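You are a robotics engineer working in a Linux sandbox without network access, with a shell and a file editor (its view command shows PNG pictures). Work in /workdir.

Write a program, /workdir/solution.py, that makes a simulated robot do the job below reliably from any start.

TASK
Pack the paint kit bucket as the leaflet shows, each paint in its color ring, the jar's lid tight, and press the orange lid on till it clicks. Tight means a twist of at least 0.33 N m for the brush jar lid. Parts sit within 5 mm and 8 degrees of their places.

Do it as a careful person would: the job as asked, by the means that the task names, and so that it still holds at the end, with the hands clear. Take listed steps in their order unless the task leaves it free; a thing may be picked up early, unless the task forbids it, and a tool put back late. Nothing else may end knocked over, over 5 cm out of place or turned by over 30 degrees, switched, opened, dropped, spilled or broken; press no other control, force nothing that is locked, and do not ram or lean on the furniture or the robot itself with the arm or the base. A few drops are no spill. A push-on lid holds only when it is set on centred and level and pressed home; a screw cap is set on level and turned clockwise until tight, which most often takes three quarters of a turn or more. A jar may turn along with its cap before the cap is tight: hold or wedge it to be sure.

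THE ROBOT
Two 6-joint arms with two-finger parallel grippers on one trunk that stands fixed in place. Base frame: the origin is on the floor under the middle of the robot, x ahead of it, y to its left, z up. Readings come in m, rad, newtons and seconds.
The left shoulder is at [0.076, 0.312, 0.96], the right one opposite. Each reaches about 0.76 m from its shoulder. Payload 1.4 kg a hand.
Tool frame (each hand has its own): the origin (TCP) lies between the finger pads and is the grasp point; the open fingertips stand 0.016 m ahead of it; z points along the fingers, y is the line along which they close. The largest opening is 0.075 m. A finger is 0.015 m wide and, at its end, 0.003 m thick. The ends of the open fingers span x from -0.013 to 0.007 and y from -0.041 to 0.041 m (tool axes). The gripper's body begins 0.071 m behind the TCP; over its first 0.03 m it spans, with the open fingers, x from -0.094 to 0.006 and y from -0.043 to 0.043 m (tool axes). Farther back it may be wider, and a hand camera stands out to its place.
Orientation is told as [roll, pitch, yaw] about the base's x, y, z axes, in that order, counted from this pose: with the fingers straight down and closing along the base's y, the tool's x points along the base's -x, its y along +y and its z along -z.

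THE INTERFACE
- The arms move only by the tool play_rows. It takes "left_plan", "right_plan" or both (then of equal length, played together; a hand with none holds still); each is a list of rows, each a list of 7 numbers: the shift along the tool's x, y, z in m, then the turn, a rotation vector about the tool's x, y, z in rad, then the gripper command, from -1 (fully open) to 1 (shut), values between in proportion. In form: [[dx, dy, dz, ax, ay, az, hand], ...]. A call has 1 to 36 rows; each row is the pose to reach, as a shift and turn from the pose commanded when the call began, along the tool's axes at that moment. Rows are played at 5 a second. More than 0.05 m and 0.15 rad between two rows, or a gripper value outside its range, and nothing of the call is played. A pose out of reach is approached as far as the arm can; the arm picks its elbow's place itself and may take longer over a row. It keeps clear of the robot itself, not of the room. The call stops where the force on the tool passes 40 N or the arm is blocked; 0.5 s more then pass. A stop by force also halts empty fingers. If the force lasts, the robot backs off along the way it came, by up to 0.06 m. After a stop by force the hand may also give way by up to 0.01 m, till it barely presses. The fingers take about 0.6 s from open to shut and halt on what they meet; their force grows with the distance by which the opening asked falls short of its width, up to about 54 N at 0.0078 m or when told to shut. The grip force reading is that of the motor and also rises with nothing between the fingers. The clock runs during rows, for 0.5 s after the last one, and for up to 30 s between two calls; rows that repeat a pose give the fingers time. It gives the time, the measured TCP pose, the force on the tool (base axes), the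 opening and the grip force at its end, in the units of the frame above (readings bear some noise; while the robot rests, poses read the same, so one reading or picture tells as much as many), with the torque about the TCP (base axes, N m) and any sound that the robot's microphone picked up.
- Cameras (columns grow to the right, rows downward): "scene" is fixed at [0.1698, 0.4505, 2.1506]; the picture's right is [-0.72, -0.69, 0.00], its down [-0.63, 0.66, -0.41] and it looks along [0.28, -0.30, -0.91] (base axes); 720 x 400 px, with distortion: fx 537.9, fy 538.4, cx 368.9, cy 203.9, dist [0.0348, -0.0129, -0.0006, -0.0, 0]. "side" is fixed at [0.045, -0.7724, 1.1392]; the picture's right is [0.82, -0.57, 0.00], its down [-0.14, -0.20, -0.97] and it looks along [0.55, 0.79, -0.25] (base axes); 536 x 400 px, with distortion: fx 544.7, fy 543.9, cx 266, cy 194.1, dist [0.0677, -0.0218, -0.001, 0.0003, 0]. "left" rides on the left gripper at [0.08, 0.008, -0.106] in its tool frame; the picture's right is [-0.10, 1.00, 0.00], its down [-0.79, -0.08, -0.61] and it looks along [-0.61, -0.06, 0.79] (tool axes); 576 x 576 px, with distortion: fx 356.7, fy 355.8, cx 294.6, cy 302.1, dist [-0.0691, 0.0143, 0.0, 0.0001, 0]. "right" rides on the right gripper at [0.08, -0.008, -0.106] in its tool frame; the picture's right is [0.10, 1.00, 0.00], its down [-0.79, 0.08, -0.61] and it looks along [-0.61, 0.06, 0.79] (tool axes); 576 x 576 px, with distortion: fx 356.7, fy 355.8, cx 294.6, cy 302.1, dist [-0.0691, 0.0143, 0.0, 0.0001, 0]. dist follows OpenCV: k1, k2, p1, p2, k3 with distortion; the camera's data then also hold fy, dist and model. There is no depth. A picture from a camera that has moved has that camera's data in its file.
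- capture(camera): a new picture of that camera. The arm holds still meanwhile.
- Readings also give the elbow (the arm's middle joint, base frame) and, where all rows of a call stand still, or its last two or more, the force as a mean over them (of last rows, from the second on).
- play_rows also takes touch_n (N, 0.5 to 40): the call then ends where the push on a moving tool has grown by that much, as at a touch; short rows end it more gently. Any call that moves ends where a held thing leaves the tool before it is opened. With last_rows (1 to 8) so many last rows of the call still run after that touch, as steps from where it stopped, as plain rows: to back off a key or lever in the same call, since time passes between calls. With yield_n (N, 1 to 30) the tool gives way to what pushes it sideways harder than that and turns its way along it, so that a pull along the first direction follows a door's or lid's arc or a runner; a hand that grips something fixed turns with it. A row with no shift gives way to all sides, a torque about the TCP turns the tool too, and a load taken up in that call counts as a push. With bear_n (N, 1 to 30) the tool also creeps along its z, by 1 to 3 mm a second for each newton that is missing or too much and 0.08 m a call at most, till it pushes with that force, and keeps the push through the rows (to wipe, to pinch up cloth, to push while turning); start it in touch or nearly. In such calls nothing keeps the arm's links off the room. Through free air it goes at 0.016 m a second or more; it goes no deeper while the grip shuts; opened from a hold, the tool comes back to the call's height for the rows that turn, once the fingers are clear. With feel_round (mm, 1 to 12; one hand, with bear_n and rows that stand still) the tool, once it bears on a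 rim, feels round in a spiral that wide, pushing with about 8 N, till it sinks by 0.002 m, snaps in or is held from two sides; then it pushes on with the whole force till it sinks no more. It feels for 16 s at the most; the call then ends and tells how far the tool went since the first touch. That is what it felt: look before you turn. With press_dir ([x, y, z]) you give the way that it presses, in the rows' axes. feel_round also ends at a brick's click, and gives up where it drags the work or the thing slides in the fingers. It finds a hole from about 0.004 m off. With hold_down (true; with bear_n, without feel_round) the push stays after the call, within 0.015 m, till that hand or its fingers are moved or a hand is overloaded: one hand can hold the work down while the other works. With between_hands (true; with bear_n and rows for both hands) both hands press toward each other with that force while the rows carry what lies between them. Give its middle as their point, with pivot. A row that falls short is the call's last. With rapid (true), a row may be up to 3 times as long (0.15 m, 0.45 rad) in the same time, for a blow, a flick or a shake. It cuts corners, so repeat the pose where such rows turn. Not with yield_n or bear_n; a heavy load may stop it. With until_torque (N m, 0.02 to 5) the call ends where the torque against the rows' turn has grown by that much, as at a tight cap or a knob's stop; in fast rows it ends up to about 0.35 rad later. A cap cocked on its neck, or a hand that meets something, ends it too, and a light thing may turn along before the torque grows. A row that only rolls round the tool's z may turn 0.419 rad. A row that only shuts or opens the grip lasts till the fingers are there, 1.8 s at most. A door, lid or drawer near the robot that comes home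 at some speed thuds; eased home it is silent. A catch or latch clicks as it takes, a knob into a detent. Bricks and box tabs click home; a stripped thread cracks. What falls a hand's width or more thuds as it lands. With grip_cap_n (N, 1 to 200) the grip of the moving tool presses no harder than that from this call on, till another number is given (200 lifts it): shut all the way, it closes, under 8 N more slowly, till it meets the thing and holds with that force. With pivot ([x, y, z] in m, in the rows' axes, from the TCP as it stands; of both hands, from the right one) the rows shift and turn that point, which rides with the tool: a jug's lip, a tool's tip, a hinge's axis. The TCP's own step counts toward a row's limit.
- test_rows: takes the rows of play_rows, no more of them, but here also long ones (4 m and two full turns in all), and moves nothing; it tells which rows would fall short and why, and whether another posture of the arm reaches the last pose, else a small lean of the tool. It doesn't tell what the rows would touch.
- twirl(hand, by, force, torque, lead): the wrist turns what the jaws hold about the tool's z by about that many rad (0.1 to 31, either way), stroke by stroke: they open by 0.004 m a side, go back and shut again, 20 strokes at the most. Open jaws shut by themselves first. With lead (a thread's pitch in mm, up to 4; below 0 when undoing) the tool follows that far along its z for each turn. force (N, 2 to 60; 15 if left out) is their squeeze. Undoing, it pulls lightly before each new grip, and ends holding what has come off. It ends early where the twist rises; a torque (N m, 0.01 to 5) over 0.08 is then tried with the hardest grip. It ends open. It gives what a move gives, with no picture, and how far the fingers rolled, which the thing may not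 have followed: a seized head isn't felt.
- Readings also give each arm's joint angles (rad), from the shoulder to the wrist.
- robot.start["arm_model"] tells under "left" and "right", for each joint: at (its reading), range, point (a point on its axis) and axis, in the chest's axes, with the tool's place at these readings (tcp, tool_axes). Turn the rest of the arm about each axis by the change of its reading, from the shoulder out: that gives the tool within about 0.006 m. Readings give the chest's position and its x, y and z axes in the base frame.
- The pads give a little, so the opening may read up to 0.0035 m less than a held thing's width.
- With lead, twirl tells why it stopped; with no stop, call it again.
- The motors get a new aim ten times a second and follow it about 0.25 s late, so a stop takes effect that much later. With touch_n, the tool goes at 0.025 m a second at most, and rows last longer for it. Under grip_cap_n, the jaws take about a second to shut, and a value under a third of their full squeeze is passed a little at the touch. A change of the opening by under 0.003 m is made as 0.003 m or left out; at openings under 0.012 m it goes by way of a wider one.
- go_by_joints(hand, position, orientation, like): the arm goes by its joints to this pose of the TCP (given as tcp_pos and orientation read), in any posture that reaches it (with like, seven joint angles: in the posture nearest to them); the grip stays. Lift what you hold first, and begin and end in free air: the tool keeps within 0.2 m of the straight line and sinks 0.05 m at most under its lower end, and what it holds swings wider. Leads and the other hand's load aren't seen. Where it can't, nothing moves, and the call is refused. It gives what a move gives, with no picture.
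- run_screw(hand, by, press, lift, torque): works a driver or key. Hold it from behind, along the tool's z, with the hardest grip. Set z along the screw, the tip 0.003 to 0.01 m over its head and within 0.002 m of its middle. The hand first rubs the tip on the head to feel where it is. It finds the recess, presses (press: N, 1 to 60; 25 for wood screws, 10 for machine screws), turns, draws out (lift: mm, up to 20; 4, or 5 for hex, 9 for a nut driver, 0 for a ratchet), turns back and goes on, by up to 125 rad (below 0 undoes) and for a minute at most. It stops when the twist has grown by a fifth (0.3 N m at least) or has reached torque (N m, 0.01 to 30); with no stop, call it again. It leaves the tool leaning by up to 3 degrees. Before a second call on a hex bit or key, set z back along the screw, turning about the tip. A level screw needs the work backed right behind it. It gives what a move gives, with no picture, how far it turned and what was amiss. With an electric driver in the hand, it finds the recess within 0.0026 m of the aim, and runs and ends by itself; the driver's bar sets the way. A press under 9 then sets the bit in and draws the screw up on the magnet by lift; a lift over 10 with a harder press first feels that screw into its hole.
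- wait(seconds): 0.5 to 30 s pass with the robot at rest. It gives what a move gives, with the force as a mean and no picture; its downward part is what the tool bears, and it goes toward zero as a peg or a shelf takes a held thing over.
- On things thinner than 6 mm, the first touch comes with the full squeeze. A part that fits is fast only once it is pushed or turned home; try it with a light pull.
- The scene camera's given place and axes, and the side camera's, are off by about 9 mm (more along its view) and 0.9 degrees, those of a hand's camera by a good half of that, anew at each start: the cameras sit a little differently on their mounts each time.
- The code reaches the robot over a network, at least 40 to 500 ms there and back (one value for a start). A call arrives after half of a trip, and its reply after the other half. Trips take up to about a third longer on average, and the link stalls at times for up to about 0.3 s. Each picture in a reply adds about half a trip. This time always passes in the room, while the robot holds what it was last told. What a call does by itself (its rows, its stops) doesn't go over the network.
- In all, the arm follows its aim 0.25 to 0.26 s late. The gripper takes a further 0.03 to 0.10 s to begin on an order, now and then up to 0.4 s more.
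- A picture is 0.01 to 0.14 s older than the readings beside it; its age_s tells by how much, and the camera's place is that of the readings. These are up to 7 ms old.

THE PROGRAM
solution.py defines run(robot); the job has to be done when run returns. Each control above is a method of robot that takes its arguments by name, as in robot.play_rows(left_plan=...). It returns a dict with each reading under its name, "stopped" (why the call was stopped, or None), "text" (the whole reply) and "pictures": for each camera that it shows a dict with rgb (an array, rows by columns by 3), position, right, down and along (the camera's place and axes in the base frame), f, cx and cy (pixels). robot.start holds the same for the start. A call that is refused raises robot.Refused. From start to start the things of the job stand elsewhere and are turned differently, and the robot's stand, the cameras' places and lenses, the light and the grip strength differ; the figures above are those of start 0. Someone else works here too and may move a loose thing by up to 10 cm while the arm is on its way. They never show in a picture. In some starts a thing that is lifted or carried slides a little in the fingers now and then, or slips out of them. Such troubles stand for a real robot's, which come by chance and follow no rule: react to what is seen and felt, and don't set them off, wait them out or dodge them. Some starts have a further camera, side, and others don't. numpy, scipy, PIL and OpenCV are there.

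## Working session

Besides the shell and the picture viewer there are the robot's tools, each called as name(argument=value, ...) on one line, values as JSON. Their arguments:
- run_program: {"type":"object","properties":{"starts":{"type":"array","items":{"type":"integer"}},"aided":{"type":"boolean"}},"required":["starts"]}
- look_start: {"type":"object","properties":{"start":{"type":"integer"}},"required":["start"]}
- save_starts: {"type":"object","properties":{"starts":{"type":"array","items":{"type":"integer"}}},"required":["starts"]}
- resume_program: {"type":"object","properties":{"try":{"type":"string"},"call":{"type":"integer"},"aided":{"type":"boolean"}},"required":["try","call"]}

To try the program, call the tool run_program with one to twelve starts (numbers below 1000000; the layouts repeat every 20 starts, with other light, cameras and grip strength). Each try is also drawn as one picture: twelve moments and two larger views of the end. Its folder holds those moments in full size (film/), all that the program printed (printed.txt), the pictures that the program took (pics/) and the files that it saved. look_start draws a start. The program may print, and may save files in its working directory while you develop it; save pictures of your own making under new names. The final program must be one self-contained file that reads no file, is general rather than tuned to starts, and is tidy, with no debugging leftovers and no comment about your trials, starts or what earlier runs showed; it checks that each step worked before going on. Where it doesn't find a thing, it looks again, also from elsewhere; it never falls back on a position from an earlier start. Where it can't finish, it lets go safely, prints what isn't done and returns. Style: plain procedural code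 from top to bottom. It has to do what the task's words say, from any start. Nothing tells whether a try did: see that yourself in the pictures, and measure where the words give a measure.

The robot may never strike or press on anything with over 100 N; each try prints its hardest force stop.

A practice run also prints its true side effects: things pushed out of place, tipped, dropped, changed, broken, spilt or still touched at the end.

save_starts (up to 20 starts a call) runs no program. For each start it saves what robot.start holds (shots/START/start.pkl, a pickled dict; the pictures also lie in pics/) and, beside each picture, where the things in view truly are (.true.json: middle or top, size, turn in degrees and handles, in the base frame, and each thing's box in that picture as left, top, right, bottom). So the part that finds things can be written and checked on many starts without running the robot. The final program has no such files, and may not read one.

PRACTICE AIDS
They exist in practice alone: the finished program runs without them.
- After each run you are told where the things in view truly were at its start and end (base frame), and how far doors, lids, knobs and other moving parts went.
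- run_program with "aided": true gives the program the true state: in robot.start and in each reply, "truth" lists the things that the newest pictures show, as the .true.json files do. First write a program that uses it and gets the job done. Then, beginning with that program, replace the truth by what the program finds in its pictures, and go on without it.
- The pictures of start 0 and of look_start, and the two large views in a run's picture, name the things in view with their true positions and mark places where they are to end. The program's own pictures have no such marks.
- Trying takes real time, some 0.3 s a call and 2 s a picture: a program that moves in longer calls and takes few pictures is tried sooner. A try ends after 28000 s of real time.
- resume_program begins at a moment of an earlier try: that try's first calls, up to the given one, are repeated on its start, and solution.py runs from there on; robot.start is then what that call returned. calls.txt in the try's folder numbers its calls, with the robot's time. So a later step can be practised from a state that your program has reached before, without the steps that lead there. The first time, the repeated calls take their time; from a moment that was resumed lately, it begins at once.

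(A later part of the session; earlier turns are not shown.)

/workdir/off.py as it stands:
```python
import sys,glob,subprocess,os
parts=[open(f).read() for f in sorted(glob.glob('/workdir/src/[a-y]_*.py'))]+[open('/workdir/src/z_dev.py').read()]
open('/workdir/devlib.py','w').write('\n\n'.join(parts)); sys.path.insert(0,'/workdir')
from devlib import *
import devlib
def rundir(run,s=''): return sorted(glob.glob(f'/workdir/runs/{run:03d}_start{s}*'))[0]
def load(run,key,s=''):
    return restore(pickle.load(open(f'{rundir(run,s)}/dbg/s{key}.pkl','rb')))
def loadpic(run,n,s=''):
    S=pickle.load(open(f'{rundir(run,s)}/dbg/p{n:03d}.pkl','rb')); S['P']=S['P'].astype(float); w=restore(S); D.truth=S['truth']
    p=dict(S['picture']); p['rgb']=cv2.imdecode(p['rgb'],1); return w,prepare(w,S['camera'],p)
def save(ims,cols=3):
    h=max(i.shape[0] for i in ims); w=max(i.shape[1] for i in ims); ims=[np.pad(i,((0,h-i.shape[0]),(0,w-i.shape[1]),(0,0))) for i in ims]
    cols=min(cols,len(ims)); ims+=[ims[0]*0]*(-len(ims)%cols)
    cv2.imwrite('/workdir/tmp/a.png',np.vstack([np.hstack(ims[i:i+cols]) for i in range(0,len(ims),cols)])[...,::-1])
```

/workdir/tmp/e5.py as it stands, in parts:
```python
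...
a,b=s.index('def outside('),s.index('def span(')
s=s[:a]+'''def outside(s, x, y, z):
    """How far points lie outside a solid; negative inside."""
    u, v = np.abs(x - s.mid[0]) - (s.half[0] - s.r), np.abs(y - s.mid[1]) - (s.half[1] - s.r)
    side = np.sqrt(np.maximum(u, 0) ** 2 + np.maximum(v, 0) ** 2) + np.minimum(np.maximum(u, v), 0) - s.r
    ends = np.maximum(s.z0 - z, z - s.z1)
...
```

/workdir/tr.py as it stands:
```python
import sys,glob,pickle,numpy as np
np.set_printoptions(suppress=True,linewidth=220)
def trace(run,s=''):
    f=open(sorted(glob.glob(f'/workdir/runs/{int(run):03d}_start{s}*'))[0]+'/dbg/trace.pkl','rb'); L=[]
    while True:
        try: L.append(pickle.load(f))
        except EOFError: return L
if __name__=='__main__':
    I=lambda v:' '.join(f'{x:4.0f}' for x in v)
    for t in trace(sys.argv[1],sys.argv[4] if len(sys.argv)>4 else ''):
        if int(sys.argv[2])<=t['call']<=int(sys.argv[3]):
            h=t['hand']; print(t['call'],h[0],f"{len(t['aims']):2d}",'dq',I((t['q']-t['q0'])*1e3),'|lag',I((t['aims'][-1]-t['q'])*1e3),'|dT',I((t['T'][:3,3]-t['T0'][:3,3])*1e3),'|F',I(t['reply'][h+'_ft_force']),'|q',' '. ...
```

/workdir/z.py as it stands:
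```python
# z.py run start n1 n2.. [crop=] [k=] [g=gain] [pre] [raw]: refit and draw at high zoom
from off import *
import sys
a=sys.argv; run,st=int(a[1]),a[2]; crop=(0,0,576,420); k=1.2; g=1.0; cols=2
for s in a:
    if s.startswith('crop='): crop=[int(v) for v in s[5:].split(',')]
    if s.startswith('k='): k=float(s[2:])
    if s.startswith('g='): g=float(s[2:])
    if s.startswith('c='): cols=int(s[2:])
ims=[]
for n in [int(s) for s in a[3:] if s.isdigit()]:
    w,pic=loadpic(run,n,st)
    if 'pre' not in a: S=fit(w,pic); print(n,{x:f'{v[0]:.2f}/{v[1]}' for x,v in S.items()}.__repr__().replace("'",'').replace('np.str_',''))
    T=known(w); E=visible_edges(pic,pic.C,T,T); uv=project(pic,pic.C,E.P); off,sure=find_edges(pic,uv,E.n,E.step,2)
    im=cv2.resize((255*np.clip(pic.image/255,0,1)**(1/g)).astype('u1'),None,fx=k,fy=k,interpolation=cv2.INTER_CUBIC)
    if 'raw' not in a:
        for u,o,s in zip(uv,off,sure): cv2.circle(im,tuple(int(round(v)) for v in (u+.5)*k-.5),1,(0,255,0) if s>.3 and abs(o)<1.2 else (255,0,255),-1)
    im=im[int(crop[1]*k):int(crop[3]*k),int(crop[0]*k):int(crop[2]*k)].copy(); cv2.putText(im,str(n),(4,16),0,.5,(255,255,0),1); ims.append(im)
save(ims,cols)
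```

View /workdir/tmp/a.png

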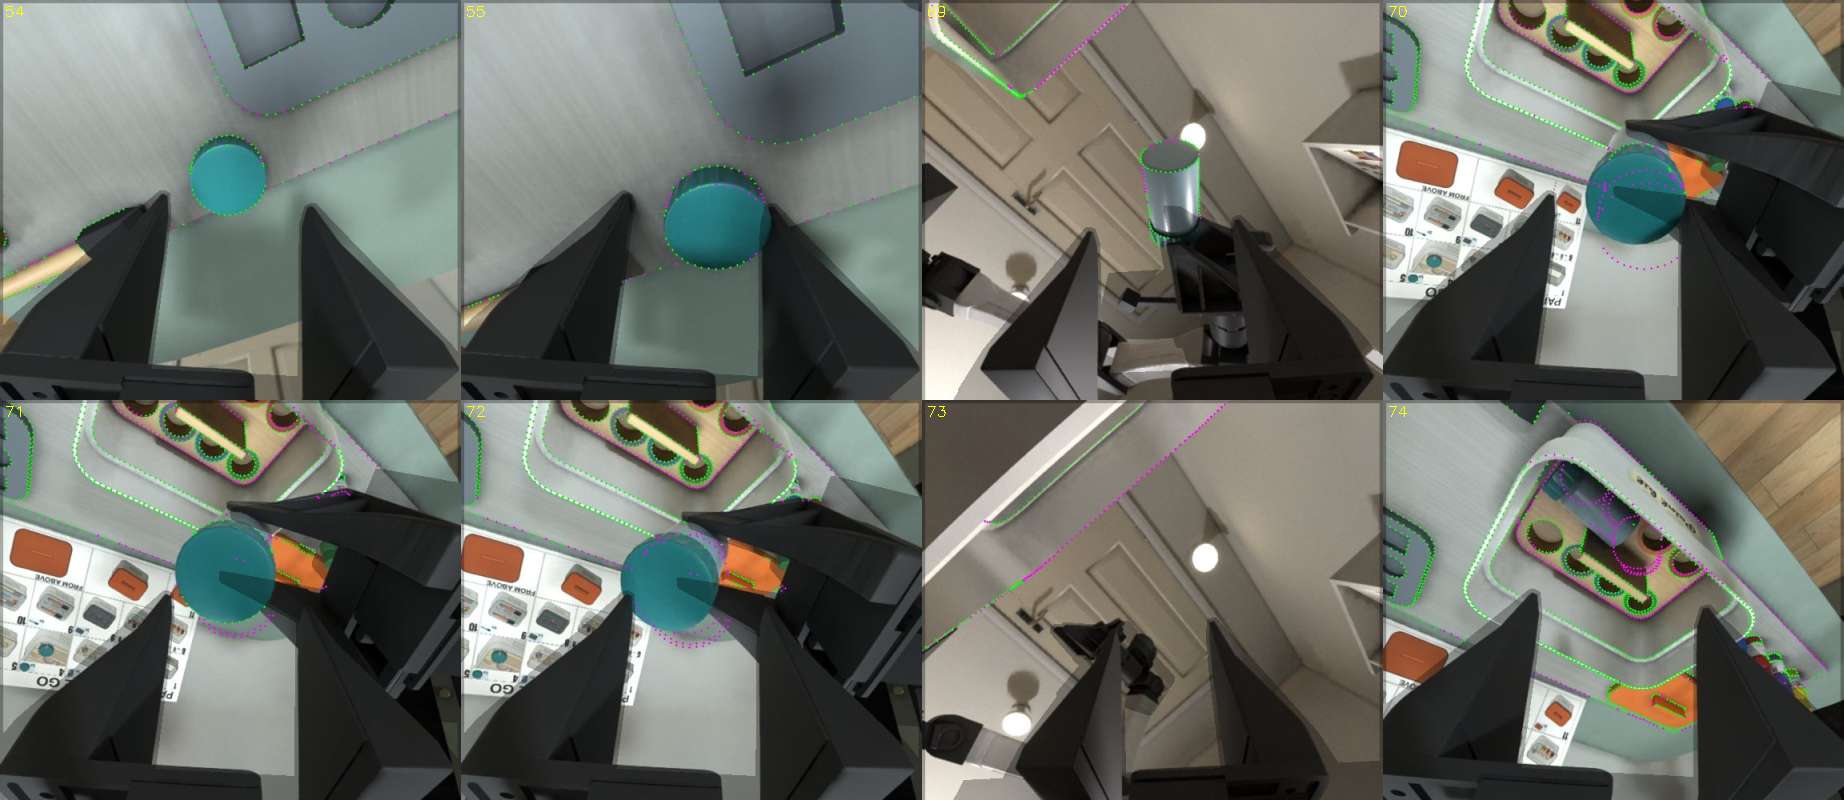

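```bash
cd /workdir; ./sm 46 29 | cut -c1-400 | head -9;  ./lg 46 29 | awk '/STEP 4 /,/STEP 5 /' | cut -c1-160 | head -40; ./sm 46 26 | grep -i daub;  ./lg 46 26 | awk '/STEP 3 /,/STEP 4 /' | cut -c1-160 | head -30; grep -h -A8 "take dauber" runs/046*/dbg/log.txt | grep shut | awk '{printf "%s ", $3}'
```

```text
#### /workdir/runs/046_start29

0 brush 1 [11] R8/90 ->(456 -424) v 
1 brush 2 [38] R21/92 ->(410 -256) v 
2 cap [71] R30/77 ->(577 -424) v 
3 dauber 1 [101] R20/135 ->(413 137) v 
4 dauber 2 [128] R8/0 TAKE-FAIL[146] hunt dauber 2 R8/0 TAKE-FAIL[164] hunt dauber 2 R8/0 TAKE-FAIL[176] hunt dauber 2 R8/0 TAKE-FAIL[195] hunt dauber 2 R8/1 TAKE-FAIL[213] hunt dauber 2 R8/1 TAKE-FAIL[232] hunt dauber 2 R8/1 TAKE-FAIL[251] hunt dauber 2 R8/2 TAKE-FAIL[261] hunt dauber 2 R8/2 TAKE-FAIL[280] hunt dauber 2 R8/2 ->(416 -391) v 
13 bucket [310] L30/0 {play_rows {} stopped in row 19 (left hand): the arm was blocked; the commanded pose is n} TAKE-FAIL[312] L30/0 TAKE-FAIL[318] hunt bucket L30/0 TAKE-FAIL[326] hunt bucket L30/2 ->(455 -30) v 
14 caddy [354] R30/90 v 
[128] == STEP 4 clea dauber 2 real 565
[128] take dauber 2 at [449.6 -137.4 0. ] right merit 5.7 lean 8 bearing 0
[132] look 33 r all 0.89 | dauber 2 0.74/77 err [1. 2.5 -2. ] tilt 0.0/0
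[137] look 34 r all 0.80 | dauber 2 0.50/66 err [1.1 1.8 -1.8] tilt 0.0/3
[141] look 35 r all 0.85 | dauber 2 0.67/70 err [1.7 3.1 -1.8] tilt 0.0/0
[145] look 36 r all 0.73 low:dauber 20.1/66 | dauber 2 0.09/66 err [1.7 8.1 -4.8] tilt 0.0/17
[146] take -> False
[146] hunt dauber 2
[149] look 37 r all 0.90 | dauber 2 0.78/73 err [0.9 2.9 -2.3] tilt 0.0/0
[150] look 38 r all 0.91 | dauber 2 0.77/73 err [0.9 2.3 -2.4] tilt 0.0/0
[150] hunt -> None
[150] take dauber 2 at [451.1 -140. -0.2] right merit 5.7 lean 8 bearing 0
[153] look 39 r all 0.89 | dauber 2 0.71/77 err [0.9 2. -2.1] tilt 0.0/0
[155] look 40 r all 0.82 | dauber 2 0.51/68 err [3. 1.8 -3. ] tilt 0.0/6
[159] look 41 r all 0.80 | dauber 2 0.49/70 err [2.4 3.9 -2.2] tilt 0.0/0
[163] look 42 r all 0.73 low:dauber 20.0/70 | dauber 2 0.04/70 err [2.4 8.9 -5.2] tilt 0.0/21
[164] take -> False
[164] hunt dauber 2
[168] look 43 r all 0.89 | dauber 2 0.63/73 err [2.5 4. -2.5] tilt 0.0/0
[169] look 44 r all 0.90 | dauber 2 0.73/73 err [2.4 3.5 -2.6] tilt 0.0/0
[169] hunt -> None
[169] take dauber 2 at [452.6 -141.8 -0.5] right merit 5.7 lean 8 bearing 0
[172] look 45 r all 0.89 | dauber 2 0.77/77 err [2.2 3. -2.2] tilt 0.0/0
[175] look 46 r all 0.71 low:dauber 20.0/63 | dauber 2 0.03/63 err [3.2 -1.9 -5.2] tilt 0.0/18
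[176] take -> False
[176] hunt dauber 2
[179] look 47 r all 0.91 | dauber 2 0.86/73 err [1.3 1.9 -2.2] tilt 0.0/0
[180] look 48 r all 0.90 | dauber 2 0.84/73 err [1.3 1.9 -2.3] tilt 0.0/0
[180] hunt -> None
[180] take dauber 2 at [452.5 -142.5 -0.4] right merit 5.7 lean 8 bearing 0
[183] look 49 r all 0.89 | dauber 2 0.73/77 err [1.3 1.8 -2.2] tilt 0.1/0
[186] look 50 r all 0.82 | dauber 2 0.55/67 err [1.4 1.8 -2.2] tilt 0.1/2
[190] look 51 r all 0.80 | dauber 2 0.43/69 err [0.6 2.7 -2.2] tilt 0.1/0
[194] look 52 r all 0.70 low:dauber 20.1/67 | dauber 2 0.06/67 err [1.6 6.7 -4.3] tilt 0.1/16
[195] take -> False
[195] hunt dauber 2
[198] look 53 r all 0.91 | dauber 2 0.81/73 err [1.4 1.9 -2.2] tilt 0.1/0
[199] look 54 r all 0.91 | dauber 2 0.86/73 err [1.5 1.8 -2.2] tilt 0.1/0
[199] hunt -> None
[199] take dauber 2 at [452.6 -145.5 -0.4] right merit 5.7 lean 8 bearing 1
3 dauber 1 [89] R22/-47 TAKE-FAIL[96] hunt dauber 1 R22/-32 TAKE-FAIL[122] R22/-17 ->(416 141) v 
4 dauber 2 [155] R8/5 ->(463 -410) v 
27 dauber 1 [737] L0/14 v 
28 dauber 2 [765] R8/0 xxxxv 
[89] == STEP 3 clea dauber 1 real 510
[89] take dauber 1 at [521.7 -128.5 -0. ] right merit 5.4 lean 22 bearing -47
[93] look 23 r all 0.87 | dauber 1 0.68/79 err [9.9 9.4 -3.3] tilt 0.0/0
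[95] look 24 r all 0.72 low:dauber 10.1/62 | dauber 1 0.08/62 err [18.9 17.4 -2.3] tilt 0.0/1
[96] take -> False
[96] hunt dauber 1
[100] look 25 r all 0.90 | dauber 1 0.80/79 err [9.8 8.7 -3.4] tilt 0.0/0
[101] look 26 r all 0.89 | dauber 1 0.80/79 err [9.8 8.7 -3.4] tilt 0.0/0
[101] hunt -> None
[101] take dauber 1 at [514. -137.1 -0.1] right merit 5.5 lean 22 bearing -32
[104] look 27 r all 0.89 | dauber 1 0.74/77 err [9.9 8.7 -3.3] tilt 0.0/0
[107] look 28 r all 0.77 | dauber 1 0.59/56 err [10.2 9. -3.4] tilt 0.0/0
[111] look 29 r all 0.77 | dauber 1 0.58/59 err [10.8 8.4 -3.6] tilt 0.0/0
[115] look 30 r all 0.76 | dauber 1 0.57/61 err [10.8 8.1 -3.7] tilt 0.0/0
[120] shut 18.6
[122] take -> False
[122] take dauber 1 at [509.9 -149.7 -0.2] right merit 5.5 lean 22 bearing -17
[125] look 31 r all 0.89 | dauber 1 0.76/78 err [11.1 8.8 -3.7] tilt 0.0/0
[129] look 32 r all 0.82 | dauber 1 0.71/76 err [11.1 8.8 -3.7] tilt 0.0/0
[130] look 33 r all 0.81 | dauber 1 0.68/76 err [11.1 8.8 -3.6] tilt 0.0/0
[131] look 34 r all 0.83 | dauber 1 0.75/76 err [11.2 8.8 -3.7] tilt 0.0/0
[133] shut 7.5
[133] take -> True
[133] set dauber 1 w 7.5 on None [416. 141.1 0. ]
[137] look 35 r all 0.68 low:dauber 10.0/56 | dauber 1 0.00/56 err [5.6 10.2 -1. ] tilt 0.4/2
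[142] look 36 r all 0.77 low:dauber 10.0/56 | dauber 1 0.02/56 err [4.7 9.3 -1.7] tilt 3.9/4
[144] look 37 r all 0.64 low:dauber 10.0/56 | dauber 1 0.00/56 err [9.1 13.3 -2. ] tilt 0.2/2
[146] look 38 r all 0.76 low:dauber 10.0/56 | dauber 1 0.02/56 err [5.3 9.3 -1.3] tilt 3.3/3
[147] look 39 r all 0.75 low:dauber 10.0/56 | dauber 1 0.02/56 err [5.4 9.5 -1.2] tilt 3.4/3
[151] lower True from [-1.5 1. 13.5] to [2.4 6. 5.3] q2 0.49 drop 0 Fz -0.1->0.6
7.5 7.5 7.6 7.6 7.6 7.6 7.4 7.4 7.4 7.4 7.6 7.4 7.4 7.4 7.4 7.4 7.4 7.4 7.4 7.8 7.4 7.4 18.6 7.5 7.5 7.5 7.2 7.7 7.7 7.4 7.4 7.4 7.4 7.3 7.7 7.3 7.3 7.6 7.6 7.6 7.3 
```

```bash
cd /workdir; python tr.py 46 129 146 29; python z.py 46 29 33 34 35 36 crop=170,130,420,380 k=2 c=4
```

```text
129 r  4 dq    1 -109   72   18    2    2 |lag    1  -40  -65   54    5    1 |dT   -2   -3   38 |F   -0   -1   -1 |q 1.03 1.21 0.61 1.28 1.89 -1.84
130 r 26 dq -661 -488  700 -267 -244 2213 |lag  -10  -50   -4   10  -35   18 |dT   41 -265   25 |F    4    2   -0 |q 0.37 0.72 1.31 1.01 1.65 0.37
131 r  5 dq   -2   20   82 -101  -22   15 |lag   -5   -5   -1    9  -29   -2 |dT   -4    2  -28 |F    0   -1    1 |q 0.37 0.74 1.39 0.91 1.62 0.39
133 r  8 dq  -12   38   40  -56  -22   -7 |lag   -6  -21   -1   11  -32    5 |dT   -4   -3  -25 |F    2    0    0 |q 0.36 0.78 1.43 0.85 1.60 0.38
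134 r 10 dq    7    0   -3    6    8  -10 |lag   -6  -21    1    7  -30   12 |dT   -1   -1    0 |F    1    0   -1 |q 0.36 0.78 1.43 0.86 1.61 0.37
135 r 10 dq    0    1    8   -8    1   12 |lag   -7  -21   -4   12  -30    6 |dT   -1    0   -2 |F    1    1   -0 |q 0.36 0.78 1.44 0.85 1.61 0.38
136 r  5 dq    2   60   27  -63    1   -3 |lag   -2   -0    9  -25  -17   -8 |dT   -4   -2  -31 |F   -1    1    4 |q 0.37 0.84 1.46 0.79 1.61 0.38
138 r 10 dq   -5   -0    3  -43    4  -12 |lag   -5  -24   19  -20  -32   13 |dT    9    1   -1 |F    2    1    5 |q 0.36 0.84 1.47 0.75 1.62 0.37
139 r 10 dq    4    6  -18   27   -1   12 |lag   -6   -6    5    0  -33    9 |dT   -2    0    2 |F    0    1    2 |q 0.36 0.84 1.45 0.77 1.61 0.38
140 r  9 dq   -3    7  -25   25   -5   -7 |lag   -4   -7    6    4  -29   12 |dT    1   -0    3 |F    0    0    1 |q 0.36 0.85 1.42 0.80 1.61 0.37
142 r  9 dq    1   10  -13   12    6    3 |lag   -5  -10   10    3  -34   10 |dT   -0   -0   -1 |F    1    1    2 |q 0.36 0.86 1.41 0.81 1.62 0.38
143 r  9 dq   -0   -4   59  -56   -7   -0 |lag   -6  -36    8    5  -31    9 |dT   -7   -2  -12 |F    3    1    0 |q 0.36 0.86 1.47 0.75 1.61 0.38
144 r 11 dq   -1  -12  -12   29    3   -1 |lag   -5  -38   18  -22  -31    9 |dT   -1   -1    7 |F    3    2    2 |q 0.36 0.84 1.46 0.78 1.61 0.37
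146 r  6 dq    4  -75  -47  123    2   -1 |lag   -2  -46  -30   29  -21   -1 |dT   -1   -1   42 |F   -1   -1   -1 |q 0.36 0.77 1.41 0.91 1.61 0.37
33 {(brush 2): 0.81/59, (caddy): 0.92/328, (dauber 2): 0.74/77, (mat): 0.75/36, (tray): 0.97/154}
34 {(brush 2): 0.83/46, (caddy): 0.88/181, (dauber 2): 0.50/66, (mat): 0.91/22}
35 {(brush 2): 0.79/43, (caddy): 0.94/213, (dauber 2): 0.37/70, (mat): 0.95/22, (tray): 0.68/19}
36 {(brush 2): 0.82/45, (caddy): 0.91/183, (dauber 2): 0.09/66, (mat): 0.95/21}
```

View /workdir/tmp/a.png

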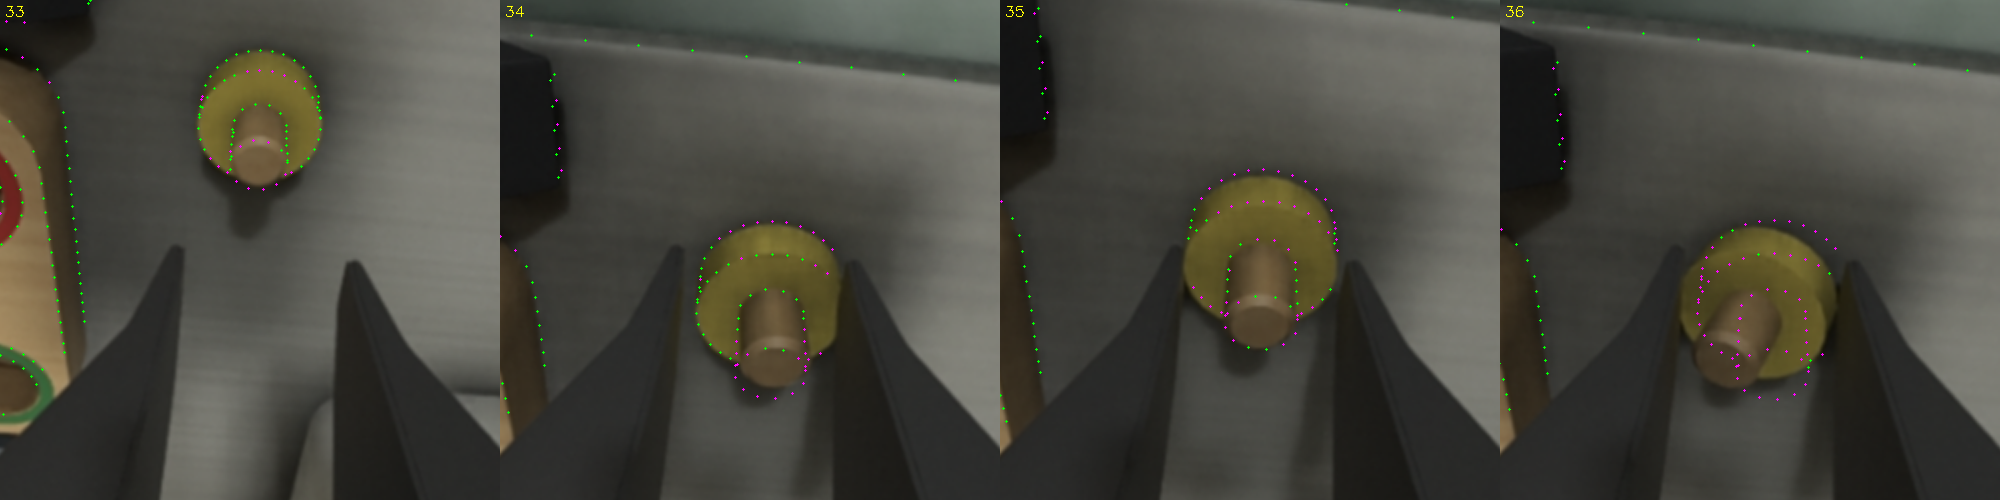

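```bash
cd /workdir; ./sm 46 32 | cut -c1-300 | tail -14;  ./lg 46 32 | awk '/STEP 23 /,/STEP 25 /' | cut -c1-170 | head -60
```

```text
17 varnish [408] L45/19 v 
18 yellow [448] L20/-89 v 
19 orange [476] L22/-1 v 
20 red [500] L8/-5 v 
21 purple [536] L30/3 v 
22 blue [573] L22/3 v 
23 green [600] L22/1 v SET-FAIL[631] hunt green 
24 tray [636] R37/-0 xxSET-FAIL[689] hunt bucket xxv 
25 brush 1 [753] R20/-89 SET-FAIL[771] hunt bucket v 
26 brush 2 [794] R8/-0 v 
27 dauber 1 [825] L30/45 v 
28 dauber 2 [854] R0/0 v 
29 lid [882] draw_near L37/-90 xxxxxxxxxxxxxxxxxxxxxxxxxxxxxxxxxxxxxxxxxxxxxxxxxxEND real 4204 
TimeoutError: dev limit
[600] == STEP 23 pack green real 1605
[600] take green at [533.1 251.8 -0.2] left merit 4.3 lean 22 bearing 1
[604] look 136 l all 0.76 | green 0.84/96 err [11.7 1.5 -5.7] tilt 0.0/0
[607] look 137 l all 0.72 | green 0.77/98 err [11.7 1.5 -5.7] tilt 0.0/0
[611] shut 24.6
[611] take -> True
[611] set green w 24.6 on caddy [504.5 34.3 7.3]
[615] look 138 l all 0.78 | green 0.87/70 err [0.5 0.2 -0.8] rel tilt 3.8/2
[617] look 139 l all 0.69 | green 0.67/69 err [2.1 -0.3 -0.1] rel tilt 3.9/3
[621] look 140 l all 0.71 | green 0.61/75 err [1.1 -0.5 -0.4] rel tilt 1.8/1
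[625] look 141 l all 0.69 | green 0.55/77 err [1.7 -0.3 0.4] rel tilt 1.4/1
[627] look 142 l all 0.66 | green 0.45/71 err [1. 0.1 -0.3] rel tilt 0.4/1
[627] lower True from [-0.3 0.7 0.7] to [-0. 1.1 13.9] q2 0.93 drop 12 Fz 2.0->-0.8
[631] look 143 l all 0.63 low:green0.1/80 | green 0.06/80 err [-9.2 6.1 -24.1] rel tilt 0.3/0
[631] set_down -> False
[631] hunt green
[635] look 144 l all 0.76 | green 0.42/52 err [-11.6 7.7 -24.3] rel tilt 1.3/0
[636] look 145 l all 0.77 low:orange0.3/53 | green 0.51/51 err [-11.8 7.9 -24.3] rel tilt 1.4/0
[636] hunt -> None
[636] == STEP 24 pack tray real 1661
[636] take tray at [685.7 -299.5 -0. ] right merit 5.2 lean 37 bearing -0
[639] look 146 r all 0.90 | tray 0.91/289 err [9.6 -1.8 -4.6] tilt 0.0/0
[643] look 147 r all 0.87 | tray 0.88/291 err [9.6 -1.6 -4.7] tilt 0.0/0
[647] look 148 r all 0.88 | tray 0.88/293 err [9.5 -1.5 -4.7] tilt 0.0/0
[649] shut 55.4
[649] take -> True
[649] set tray w 55.4 on bucket [469.3 -35.4 98.8]
[653] look 149 r all 0.70 low:orange0.3/20,yellow0.1/17 | tray 0.85/281 err [9.3 -1.2 -4. ] tilt 1.0/1
[654] look 150 l all 0.73 low:blue0.1/18,caddy0.4/40,orange0.1/22 | tray 0.82/329 err [9.5 -0.7 -4.1] tilt 1.0/1
[656] look 151 r all 0.69 low:bucket0.3/58 | tray 0.81/278 err [9.5 -1.4 -3.1] tilt 0.5/0
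[657] look 152 l all 0.78 | tray 0.84/314 err [10.2 -1.2 -3.2] tilt 0.6/0
[660] look 153 r all 0.68 low:bucket0.3/58,caddy0.1/20 | tray 0.82/281 err [9.8 -1. -3.5] tilt 1.4/1
[661] look 154 l all 0.79 | tray 0.80/316 err [9.8 -0.9 -3.7] tilt 1.4/1
[663] lower False from [-0.3 0.5 -1. ] to [1.5 2. 34.9] q2 1.48 drop 0 Fz -0.1->5.1
[666] look 155 r all 0.69 low:bucket0.1/57 | tray 0.82/282 err [10.5 -1.1 -3.4] tilt 1.1/1
[667] look 156 l all 0.82 | tray 0.87/313 err [9.5 -1. -3.4] tilt 0.8/1
[671] look 157 r all 0.72 | tray 0.82/282 err [10.5 -0.6 -3.9] tilt 0.5/0
[672] look 158 l all 0.83 | tray 0.83/312 err [10.2 -0.6 -3.8] tilt 0.6/0
[676] look 159 r all 0.69 low:bucket0.3/55,caddy0.1/21 | tray 0.83/282 err [9.7 -1. -4.2] tilt 0.5/0
[677] look 160 l all 0.86 | tray 0.90/313 err [9.7 -0.9 -3.3] tilt 0.5/0
[680] look 161 r all 0.71 low:caddy0.2/24 | tray 0.83/282 err [9.9 -1. -3.5] tilt 0.2/0
[681] look 162 l all 0.80 | tray 0.83/318 err [10.1 -0.9 -3.8] tilt 0.2/0
[683] lower False from [0.4 -0. 0.8] to [4.8 3.5 35.4] q2 1.43 drop 0 Fz 0.6->2.8
[686] look 163 r all 0.61 low:bucket0.1/56 | tray 0.81/285 err [9.4 -0.6 -3.3] tilt 0.9/1
[687] look 164 l all 0.70 | tray 0.78/309 err [8.7 -0.7 -3.3] tilt 0.9/1
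[689] set_down -> False
[689] hunt bucket
[693] look 165 l all 0.73 low:green0.3/66 | tray 0.00/0 err [9.7 0.9 -0.7] tilt 36.2/36
[693] locate -> ['bucket']
[694] look 166 l all 0.76 low:green0.4/70 | tray 0.00/0 err [10.6 0.9 -0.7] tilt 36.2/36
[694] hunt -> None
[694] set tray w 55.4 on bucket [472.4 -32.1 98.6]
[699] look 167 r all 0.60 low:caddy0.2/61,green0.1/20,orange0.3/17,varnish0.1/36 | tray 0.83/281 err [10.3 -2.3 -3.4] tilt 0.5/0
[700] look 168 l all 0.71 | tray 0.84/327 err [9.7 -1.6 -3.7] tilt 0.5/0
[703] look 169 r all 0.74 low:bucket0.4/54 | tray 0.83/282 err [10. -1.9 -4.4] tilt 0.3/0
[704] look 170 l all 0.81 | tray 0.83/326 err [9.4 -1.6 -3.4] tilt 0.3/0
[707] look 171 r all 0.70 | tray 0.83/281 err [10. -2.1 -3.4] tilt 0.6/1
[708] look 172 l all 0.82 low:caddy0.3/20 | tray 0.89/326 err [10. -1.1 -3.8] tilt 0.7/1
[710] lower False from [0.6 -0.4 -1.7] to [2.2 -2. 33.2] q2 1.41 drop 0 Fz -0.6->4.1
[713] look 173 r all 0.68 low:bucket0.1/58 | tray 0.81/285 err [9.9 -2.6 -3.7] tilt 2.2/2
```

```bash
cd /workdir; ./sm 46 21 | cut -c1-300 | tail -14;  ./lg 46 21 | awk '/STEP 28 /,/END/' | cut -c1-150 | (head -24; echo ...; tail -32)
```

```text
17 varnish [411] L37/-13 v 
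18 yellow [436] L20/86 v 
19 orange [463] L22/1 v 
20 red [491] L15/-2 v 
21 purple [524] L30/2 v 
22 blue [551] L22/5 v 
23 green [582] L22/-2 v 
24 tray [610] R37/-1 v 
25 brush 1 [640] R22/91 v 
26 brush 2 [674] R0/1 v 
27 dauber 1 [707] L20/45 v 
28 dauber 2 [740] R8/0 xxxxxxxxxxSET-FAIL[879] xxv 
29 lid [918] draw_near L37/-90 v {play_rows {} stopped in row 4 (left hand): the arm was blocked; the commanded pose is no} {play_rows {} stopped in row 8 (left hand): the arm was blocked; the commanded pose is no} v {play_rows {} heard: snap} {play_rows {} heard: pop} END real 2614 

[740] == STEP 28 pack dauber 2 real 1943
[740] take dauber 2 at [410.5 -391.6 0.1] right merit 5.6 lean 8 bearing 0
[743] look 177 r all 0.84 | dauber 2 0.82/77 err [-0.6 0.2 -1.9] tilt 0.0/0
[746] look 178 r all 0.74 | dauber 2 0.70/69 err [-0.5 0.2 -1.9] tilt 0.0/0
[749] shut 7.6
[749] take -> True
[749] set dauber 2 w 7.6 on tray [459.6 -87.5 102.8]
[753] look 179 r all 0.79 low:dauber 20.0/47 | dauber 2 0.02/47 err [8.3 -0.2 3.3] rel tilt 0.8/3
[756] look 180 r all 0.76 low:dauber 20.1/47 | dauber 2 0.06/47 err [8.3 0.3 3.8] rel tilt 0.8/2
[759] look 181 r all 0.77 low:dauber 20.0/46 | dauber 2 0.02/46 err [8. -0.2 3.5] rel tilt 1.5/1
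[761] lower False from [0. -0.2 2.5] to [0.5 0.4 10.2] q2 1.07 drop 0 Fz -0.3->6.7
[764] look 182 r all 0.77 low:dauber 20.0/47 | dauber 2 0.04/47 err [7.9 -0.5 4.1] rel tilt 1.7/0
[768] look 183 r all 0.79 low:dauber 20.0/46 | dauber 2 0.04/46 err [7.8 -0.6 3.8] rel tilt 0.6/2
[772] look 184 r all 0.78 low:dauber 20.1/47 | dauber 2 0.11/47 err [8. -0.6 3.1] rel tilt 0.3/2
[774] lower False from [-0.2 -0.2 -3.9] to [0.5 0.3 10.5] q2 1.03 drop 0 Fz -1.0->6.3
[777] look 185 r all 0.79 low:dauber 20.0/46 | dauber 2 0.02/46 err [8.3 -0.1 4.1] rel tilt 0.9/1
[781] look 186 r all 0.78 low:dauber 20.0/46 | dauber 2 0.02/46 err [8. -0. 4.2] rel tilt 1.5/1
[783] look 187 r all 0.76 low:dauber 20.1/47 | dauber 2 0.09/47 err [7.5 0.2 4.4] rel tilt 1.2/1
[785] lower False from [-2. -0.6 -0.7] to [-1.6 0.2 10.5] q2 1.09 drop 0 Fz 1.0->5.9
[788] look 188 r all 0.79 low:dauber 20.1/49 | dauber 2 0.10/49 err [8. -0.2 0.8] rel tilt 1.5/1
[791] look 189 r all 0.79 low:dauber 20.1/50 | dauber 2 0.08/50 err [8.1 -0.5 0.1] rel tilt 0.9/1
[793] lower False from [0.6 1.7 -1. ] to [0.2 1.8 7.2] q2 1.05 drop 0 Fz 0.6->4.9
[796] look 190 r all 0.79 low:dauber 20.1/49 | dauber 2 0.10/49 err [7.9 -0.1 0.8] rel tilt 1.2/1
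[800] look 191 r all 0.78 low:dauber 20.1/50 | dauber 2 0.10/50 err [8.2 -0.8 0.3] rel tilt 0.3/2
...
[921] look 220 l all 0.90
[928] look 221 l all 0.84
[928] draw_near -> None
[928] take lid at [480. 281. -0.6] left merit 5.2 lean 37 bearing -90
[932] look 222 l all 0.91 | lid 0.93/133 err [4.2 0.3 -3.5] tilt 0.1/0
[935] look 223 l all 0.79 | lid 0.80/107 err [4.3 0.3 -3.5] tilt 0.1/0
[940] shut 13.3
[940] take -> True
[945] look 224 l all 0.87 | lid 0.87/80 err [0.3 -6.1 -1.8] rel tilt 0.5/1
[946] look 225 r all 0.61 low:dauber 20.3/37 | lid 0.51/184 err [1.3 -3.3 -2.5] rel tilt 0.3/1
[950] look 226 l all 0.93 | lid 0.92/92 err [0.2 -4.3 -1.8] rel tilt 0.5/1
[951] look 227 r all 0.75 | lid 0.71/204 err [0.6 -1. -2.9] rel tilt 0.7/1
[955] look 228 l all 0.95 | lid 0.95/90 err [1.4 -1.2 -2.3] rel tilt 1.5/2
[956] look 229 r all 0.70 | lid 0.70/208 err [1.3 2.1 -3.3] rel tilt 1.3/2
[959] look 230 l all 0.94 | lid 0.94/89 err [0.9 2.5 -2.8] rel tilt 1.6/2
[960] look 231 r all 0.74 | lid 0.73/207 err [1.3 2.7 -3.1] rel tilt 1.4/2
[965] look 232 l all 0.94 | lid 0.93/89 err [0.5 -0.1 -4. ] rel tilt 2.1/2
[967] lower True from [0.2 -0.1 0.9] to [0.1 -3.7 1.8] q2 1.08 drop 0 Fz 0.7->13.5
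[972] ! play_rows {} stopped in row 4 (left hand): the arm was blocked; the commanded pose is now the measured one
[973] ! play_rows {} stopped in row 8 (left hand): the arm was blocked; the commanded pose is now the measured one
[974] press_home -> False
[980] look 233 l all 0.86 | lid 0.86/78 err [2.6 -0.3 -2. ] rel tilt 1.3/2
[981] look 234 r all 0.59 | lid 0.55/216 err [2.7 2.2 -1.9] rel tilt 1.6/2
[984] look 235 l all 0.86 | lid 0.86/78 err [2.2 1.7 -1.7] rel tilt 1.2/1
[985] look 236 r all 0.71 | lid 0.69/235 err [2.1 1.5 -2.2] rel tilt 1.0/1
[989] look 237 l all 0.90 | lid 0.90/83 err [1. -0.1 -2.2] rel tilt 0.2/0
[989] lower True from [0. 0.4 -2.3] to [0.5 -0.5 1.2] q2 1.18 drop 0 Fz -0.7->2.0
[993] ! play_rows {} heard: snap
[994] press_home -> True
[996] ! play_rows {} heard: pop
[998] look 238 l all 0.76 | lid 0.72/139 err [-0.4 0.1 -3.3] rel tilt 0.9/0
[1000] END real 2614
```

```bash
cd /workdir; python z.py 46 21 178 179 182 186 crop=170,170,420,420 k=2 c=4; cp tmp/a.png tmp/b.png; python z.py 46 32 141 142 143 145 crop=130,100,460,430 k=1.5 c=4; python -c "
import cv2,numpy as np
a=cv2.imread('tmp/a.png');b=cv2.imread('tmp/b.png');w=min(a.shape[1],b.shape[1]);cv2.imwrite('tmp/a.png',np.vstack([b[:,:w],a[:,:w]]))"; grep -h -A6 dauber shots/0/*scene*.true.json shots/0/pics/*scene*.true.json 2>/dev/null | head -20
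```

```text
178 {(dauber 2): 0.70/69, (mat): 0.92/15}
179 {(brush 1): 0.87/63, (brush 2): 0.90/91, (bucket): 0.87/196, (dauber 1): 0.69/64, (dauber 2): 0.02/47, (lid): 0.83/42, (mat): 0.92/57, (tray): 0.81/253}
182 {(brush 1): 0.81/59, (brush 2): 0.88/88, (bucket): 0.85/178, (dauber 1): 0.68/63, (dauber 2): 0.04/47, (lid): 0.90/29, (mat): 0.90/48, (tray): 0.80/237}
186 {(brush 1): 0.79/58, (brush 2): 0.93/90, (bucket): 0.85/178, (dauber 1): 0.65/63, (dauber 2): 0.02/46, (lid): 0.93/27, (mat): 0.87/55, (tray): 0.82/233}
141 {(blue): 0.83/52, (bucket): 0.67/102, (caddy): 0.61/148, (green): 0.55/77, (lid): 0.82/102, (mat): 0.56/4, (orange): 0.57/23, (purple): 0.86/50, (red): 0.65/34, (varnish): 0.67/27, (yellow): 0.71/14}
142 {(blue): 0.78/46, (bucket): 0.77/89, (caddy): 0.55/140, (green): 0.45/71, (lid): 0.93/43, (mat): 0.91/7, (orange): 0.62/34, (purple): 0.84/45, (red): 0.63/51, (varnish): 0.17/6, (yellow): 0.53/15}
143 {(blue): 0.76/71, (bucket): 0.62/165, (caddy): 0.56/149, (green): 0.06/80, (lid): 0.84/147, (mat): 0.70/30, (purple): 0.79/67, (red): 0.75/4, (tray): 0.90/10, (varnish): 0.64/86}
145 {(blue): 0.58/64, (brush 1): 0.61/41, (brush 2): 0.98/45, (bucket): 0.89/288, (caddy): 0.76/114, (cap): 0.84/45, (dauber 1): 0.82/79, (dauber 2): 0.84/49, (green): 0.51/51, (jar): 0.00/1, (lid): 0.84/88, (mat): 0.77/39, (orange): 0.34/53, (purple): 0.70/53, (red): 0.56/36, (tray): 0.97/67, (varnish): 0.80/10, (yellow): 0.73/44}
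{"time_s": 0.0, "things": [{"name": "paint caddy", "centre": [0.505, -0.29, 0.791], "size": [0.192, 0.132, 0.084], "yaw": -90.0, "tilt": 0, "foot_top_z": [0.749, 0.833], "box": [429, 128, 503, 197]}, {"name": "travel paint", "centre": [0.455, 0.253, 0.79], "size": [0.03, 0.03, 0.082], "yaw": -16.0, "tilt": 0, "foot_top_z": [0.749, 0.831], "box": [339, 297, 352, 316]}, {"name": "travel paint", "centre": [0.525, 0.385, 0.79], "size": [0.03, 0.03, 0.082], "yaw": 95.0, "tilt": 0, "foot_top_z": [0.749, 0.831], "box": [280, 316, 297, 334]}, {"name": "travel paint", "centre": [0.455, 0.385, 0.79], "size": [0.03, 0.03, 0.082], "yaw": -90.0, "tilt": 0, "foot_top_z": [0.749, 0.831], "box": [301, 336, 315, 354]}, {"name": "travel paint", "centre": [0.525, 0.253, 0.79], "size": [0.03, 0.03, 0.082], "yaw": 169.0, "tilt": 0, "foot_top_z": [0.749, 0.831], "box": [320, 278, 333, 297]}, {"name": "travel paint", "centre": [0.455, 0.187, 0.79], "size": [0.03, 0.03, 0.082], "yaw": 21.0, "tilt": 0, "foot_top_z": [0.749, 0.831], "box": [357, 278, 370, 297]}, {"name": "travel paint", "centre": [0.455, 0.319, 0.79], "size": [0.03, 0.03, 0.082], "yaw": -53.0, "tilt": 0, "foot_top_z": [0.749, 0.831], "box": [320, 317, 334, 334]}, {"name": "varnish bottle", "centre": [0.525, 0.319, 0.79], "size": [0.036, 0.036, 0.082], "yaw": -10.0, "tilt": 0, "foot_top_z": [0.749, 0.831], "box": [299, 295, 316, 317]}, {"name": "brush jar", "centre": [0.525, 0.187, 0.787], "size": [0.042, 0.042, 0.076], "yaw": -90.0, "tilt": 0, "foot_top_z": [0.749, 0.825], "box": [336, 258, 352, 281]}, {"name": "brush tray", "centre": [0.68, -0.295, 0.766], "size": [0.209, 0.149, 0.034], "yaw": -90.0, "tilt": 0, "foot_top_z": [0.749, 0.783], "box": [383, 93, 459, 162]}, {"name": "short foam brush", "centre": [0.445, -0.01, 0.757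], "size": [0.15, 0.026, 0.016], "yaw": -90.0, "tilt": 0, "foot_top_z": [0.749, 0.765], "box": [395, 222, 437, 264]}, {"name": "sponge dauber", "centre": [0.45, -0.14, 0.764], "size": [0.032, 0.032, 0.03], "yaw": -90.0, "tilt": 0, "foot_top_z": [0.749, 0.778], "box": [440, 203, 453, 215]}, {"name": "short foam brush", "centre": [0.5, -0.01, 0.757], "size": [0.15, 0.026, 0.016], "yaw": -90.0, "tilt": 0, "foot_top_z": [0.749, 0.765], "box": [380, 209, 421, 251]}, {"name": "sponge dauber", "centre": [0.515, -0.14, 0.764], "size": [0.032, 0.032, 0.03], "yaw": -90.0, "tilt": 0, "foot_top_z": [0.749, 0.778], "box": [423, 189, 435, 201]}, {"name": "brush jar lid", "centre": [0.455, 0.13, 0.757], "size": [0.045, 0.045, 0.016], "yaw": -90.0, "tilt": 0, "foot_top_z": [0.749, 0.765], "box": [371, 266, 388, 284]}, {"name": "paint kit lid", "centre": [0.665, 0.285, 0.768], "size": [0.228, 0.168, 0.039], "yaw": -90.0, "tilt": 0, "foot_top_z": [0.749, 0.788], "box": [234, 220, 329, 311]}]}
```

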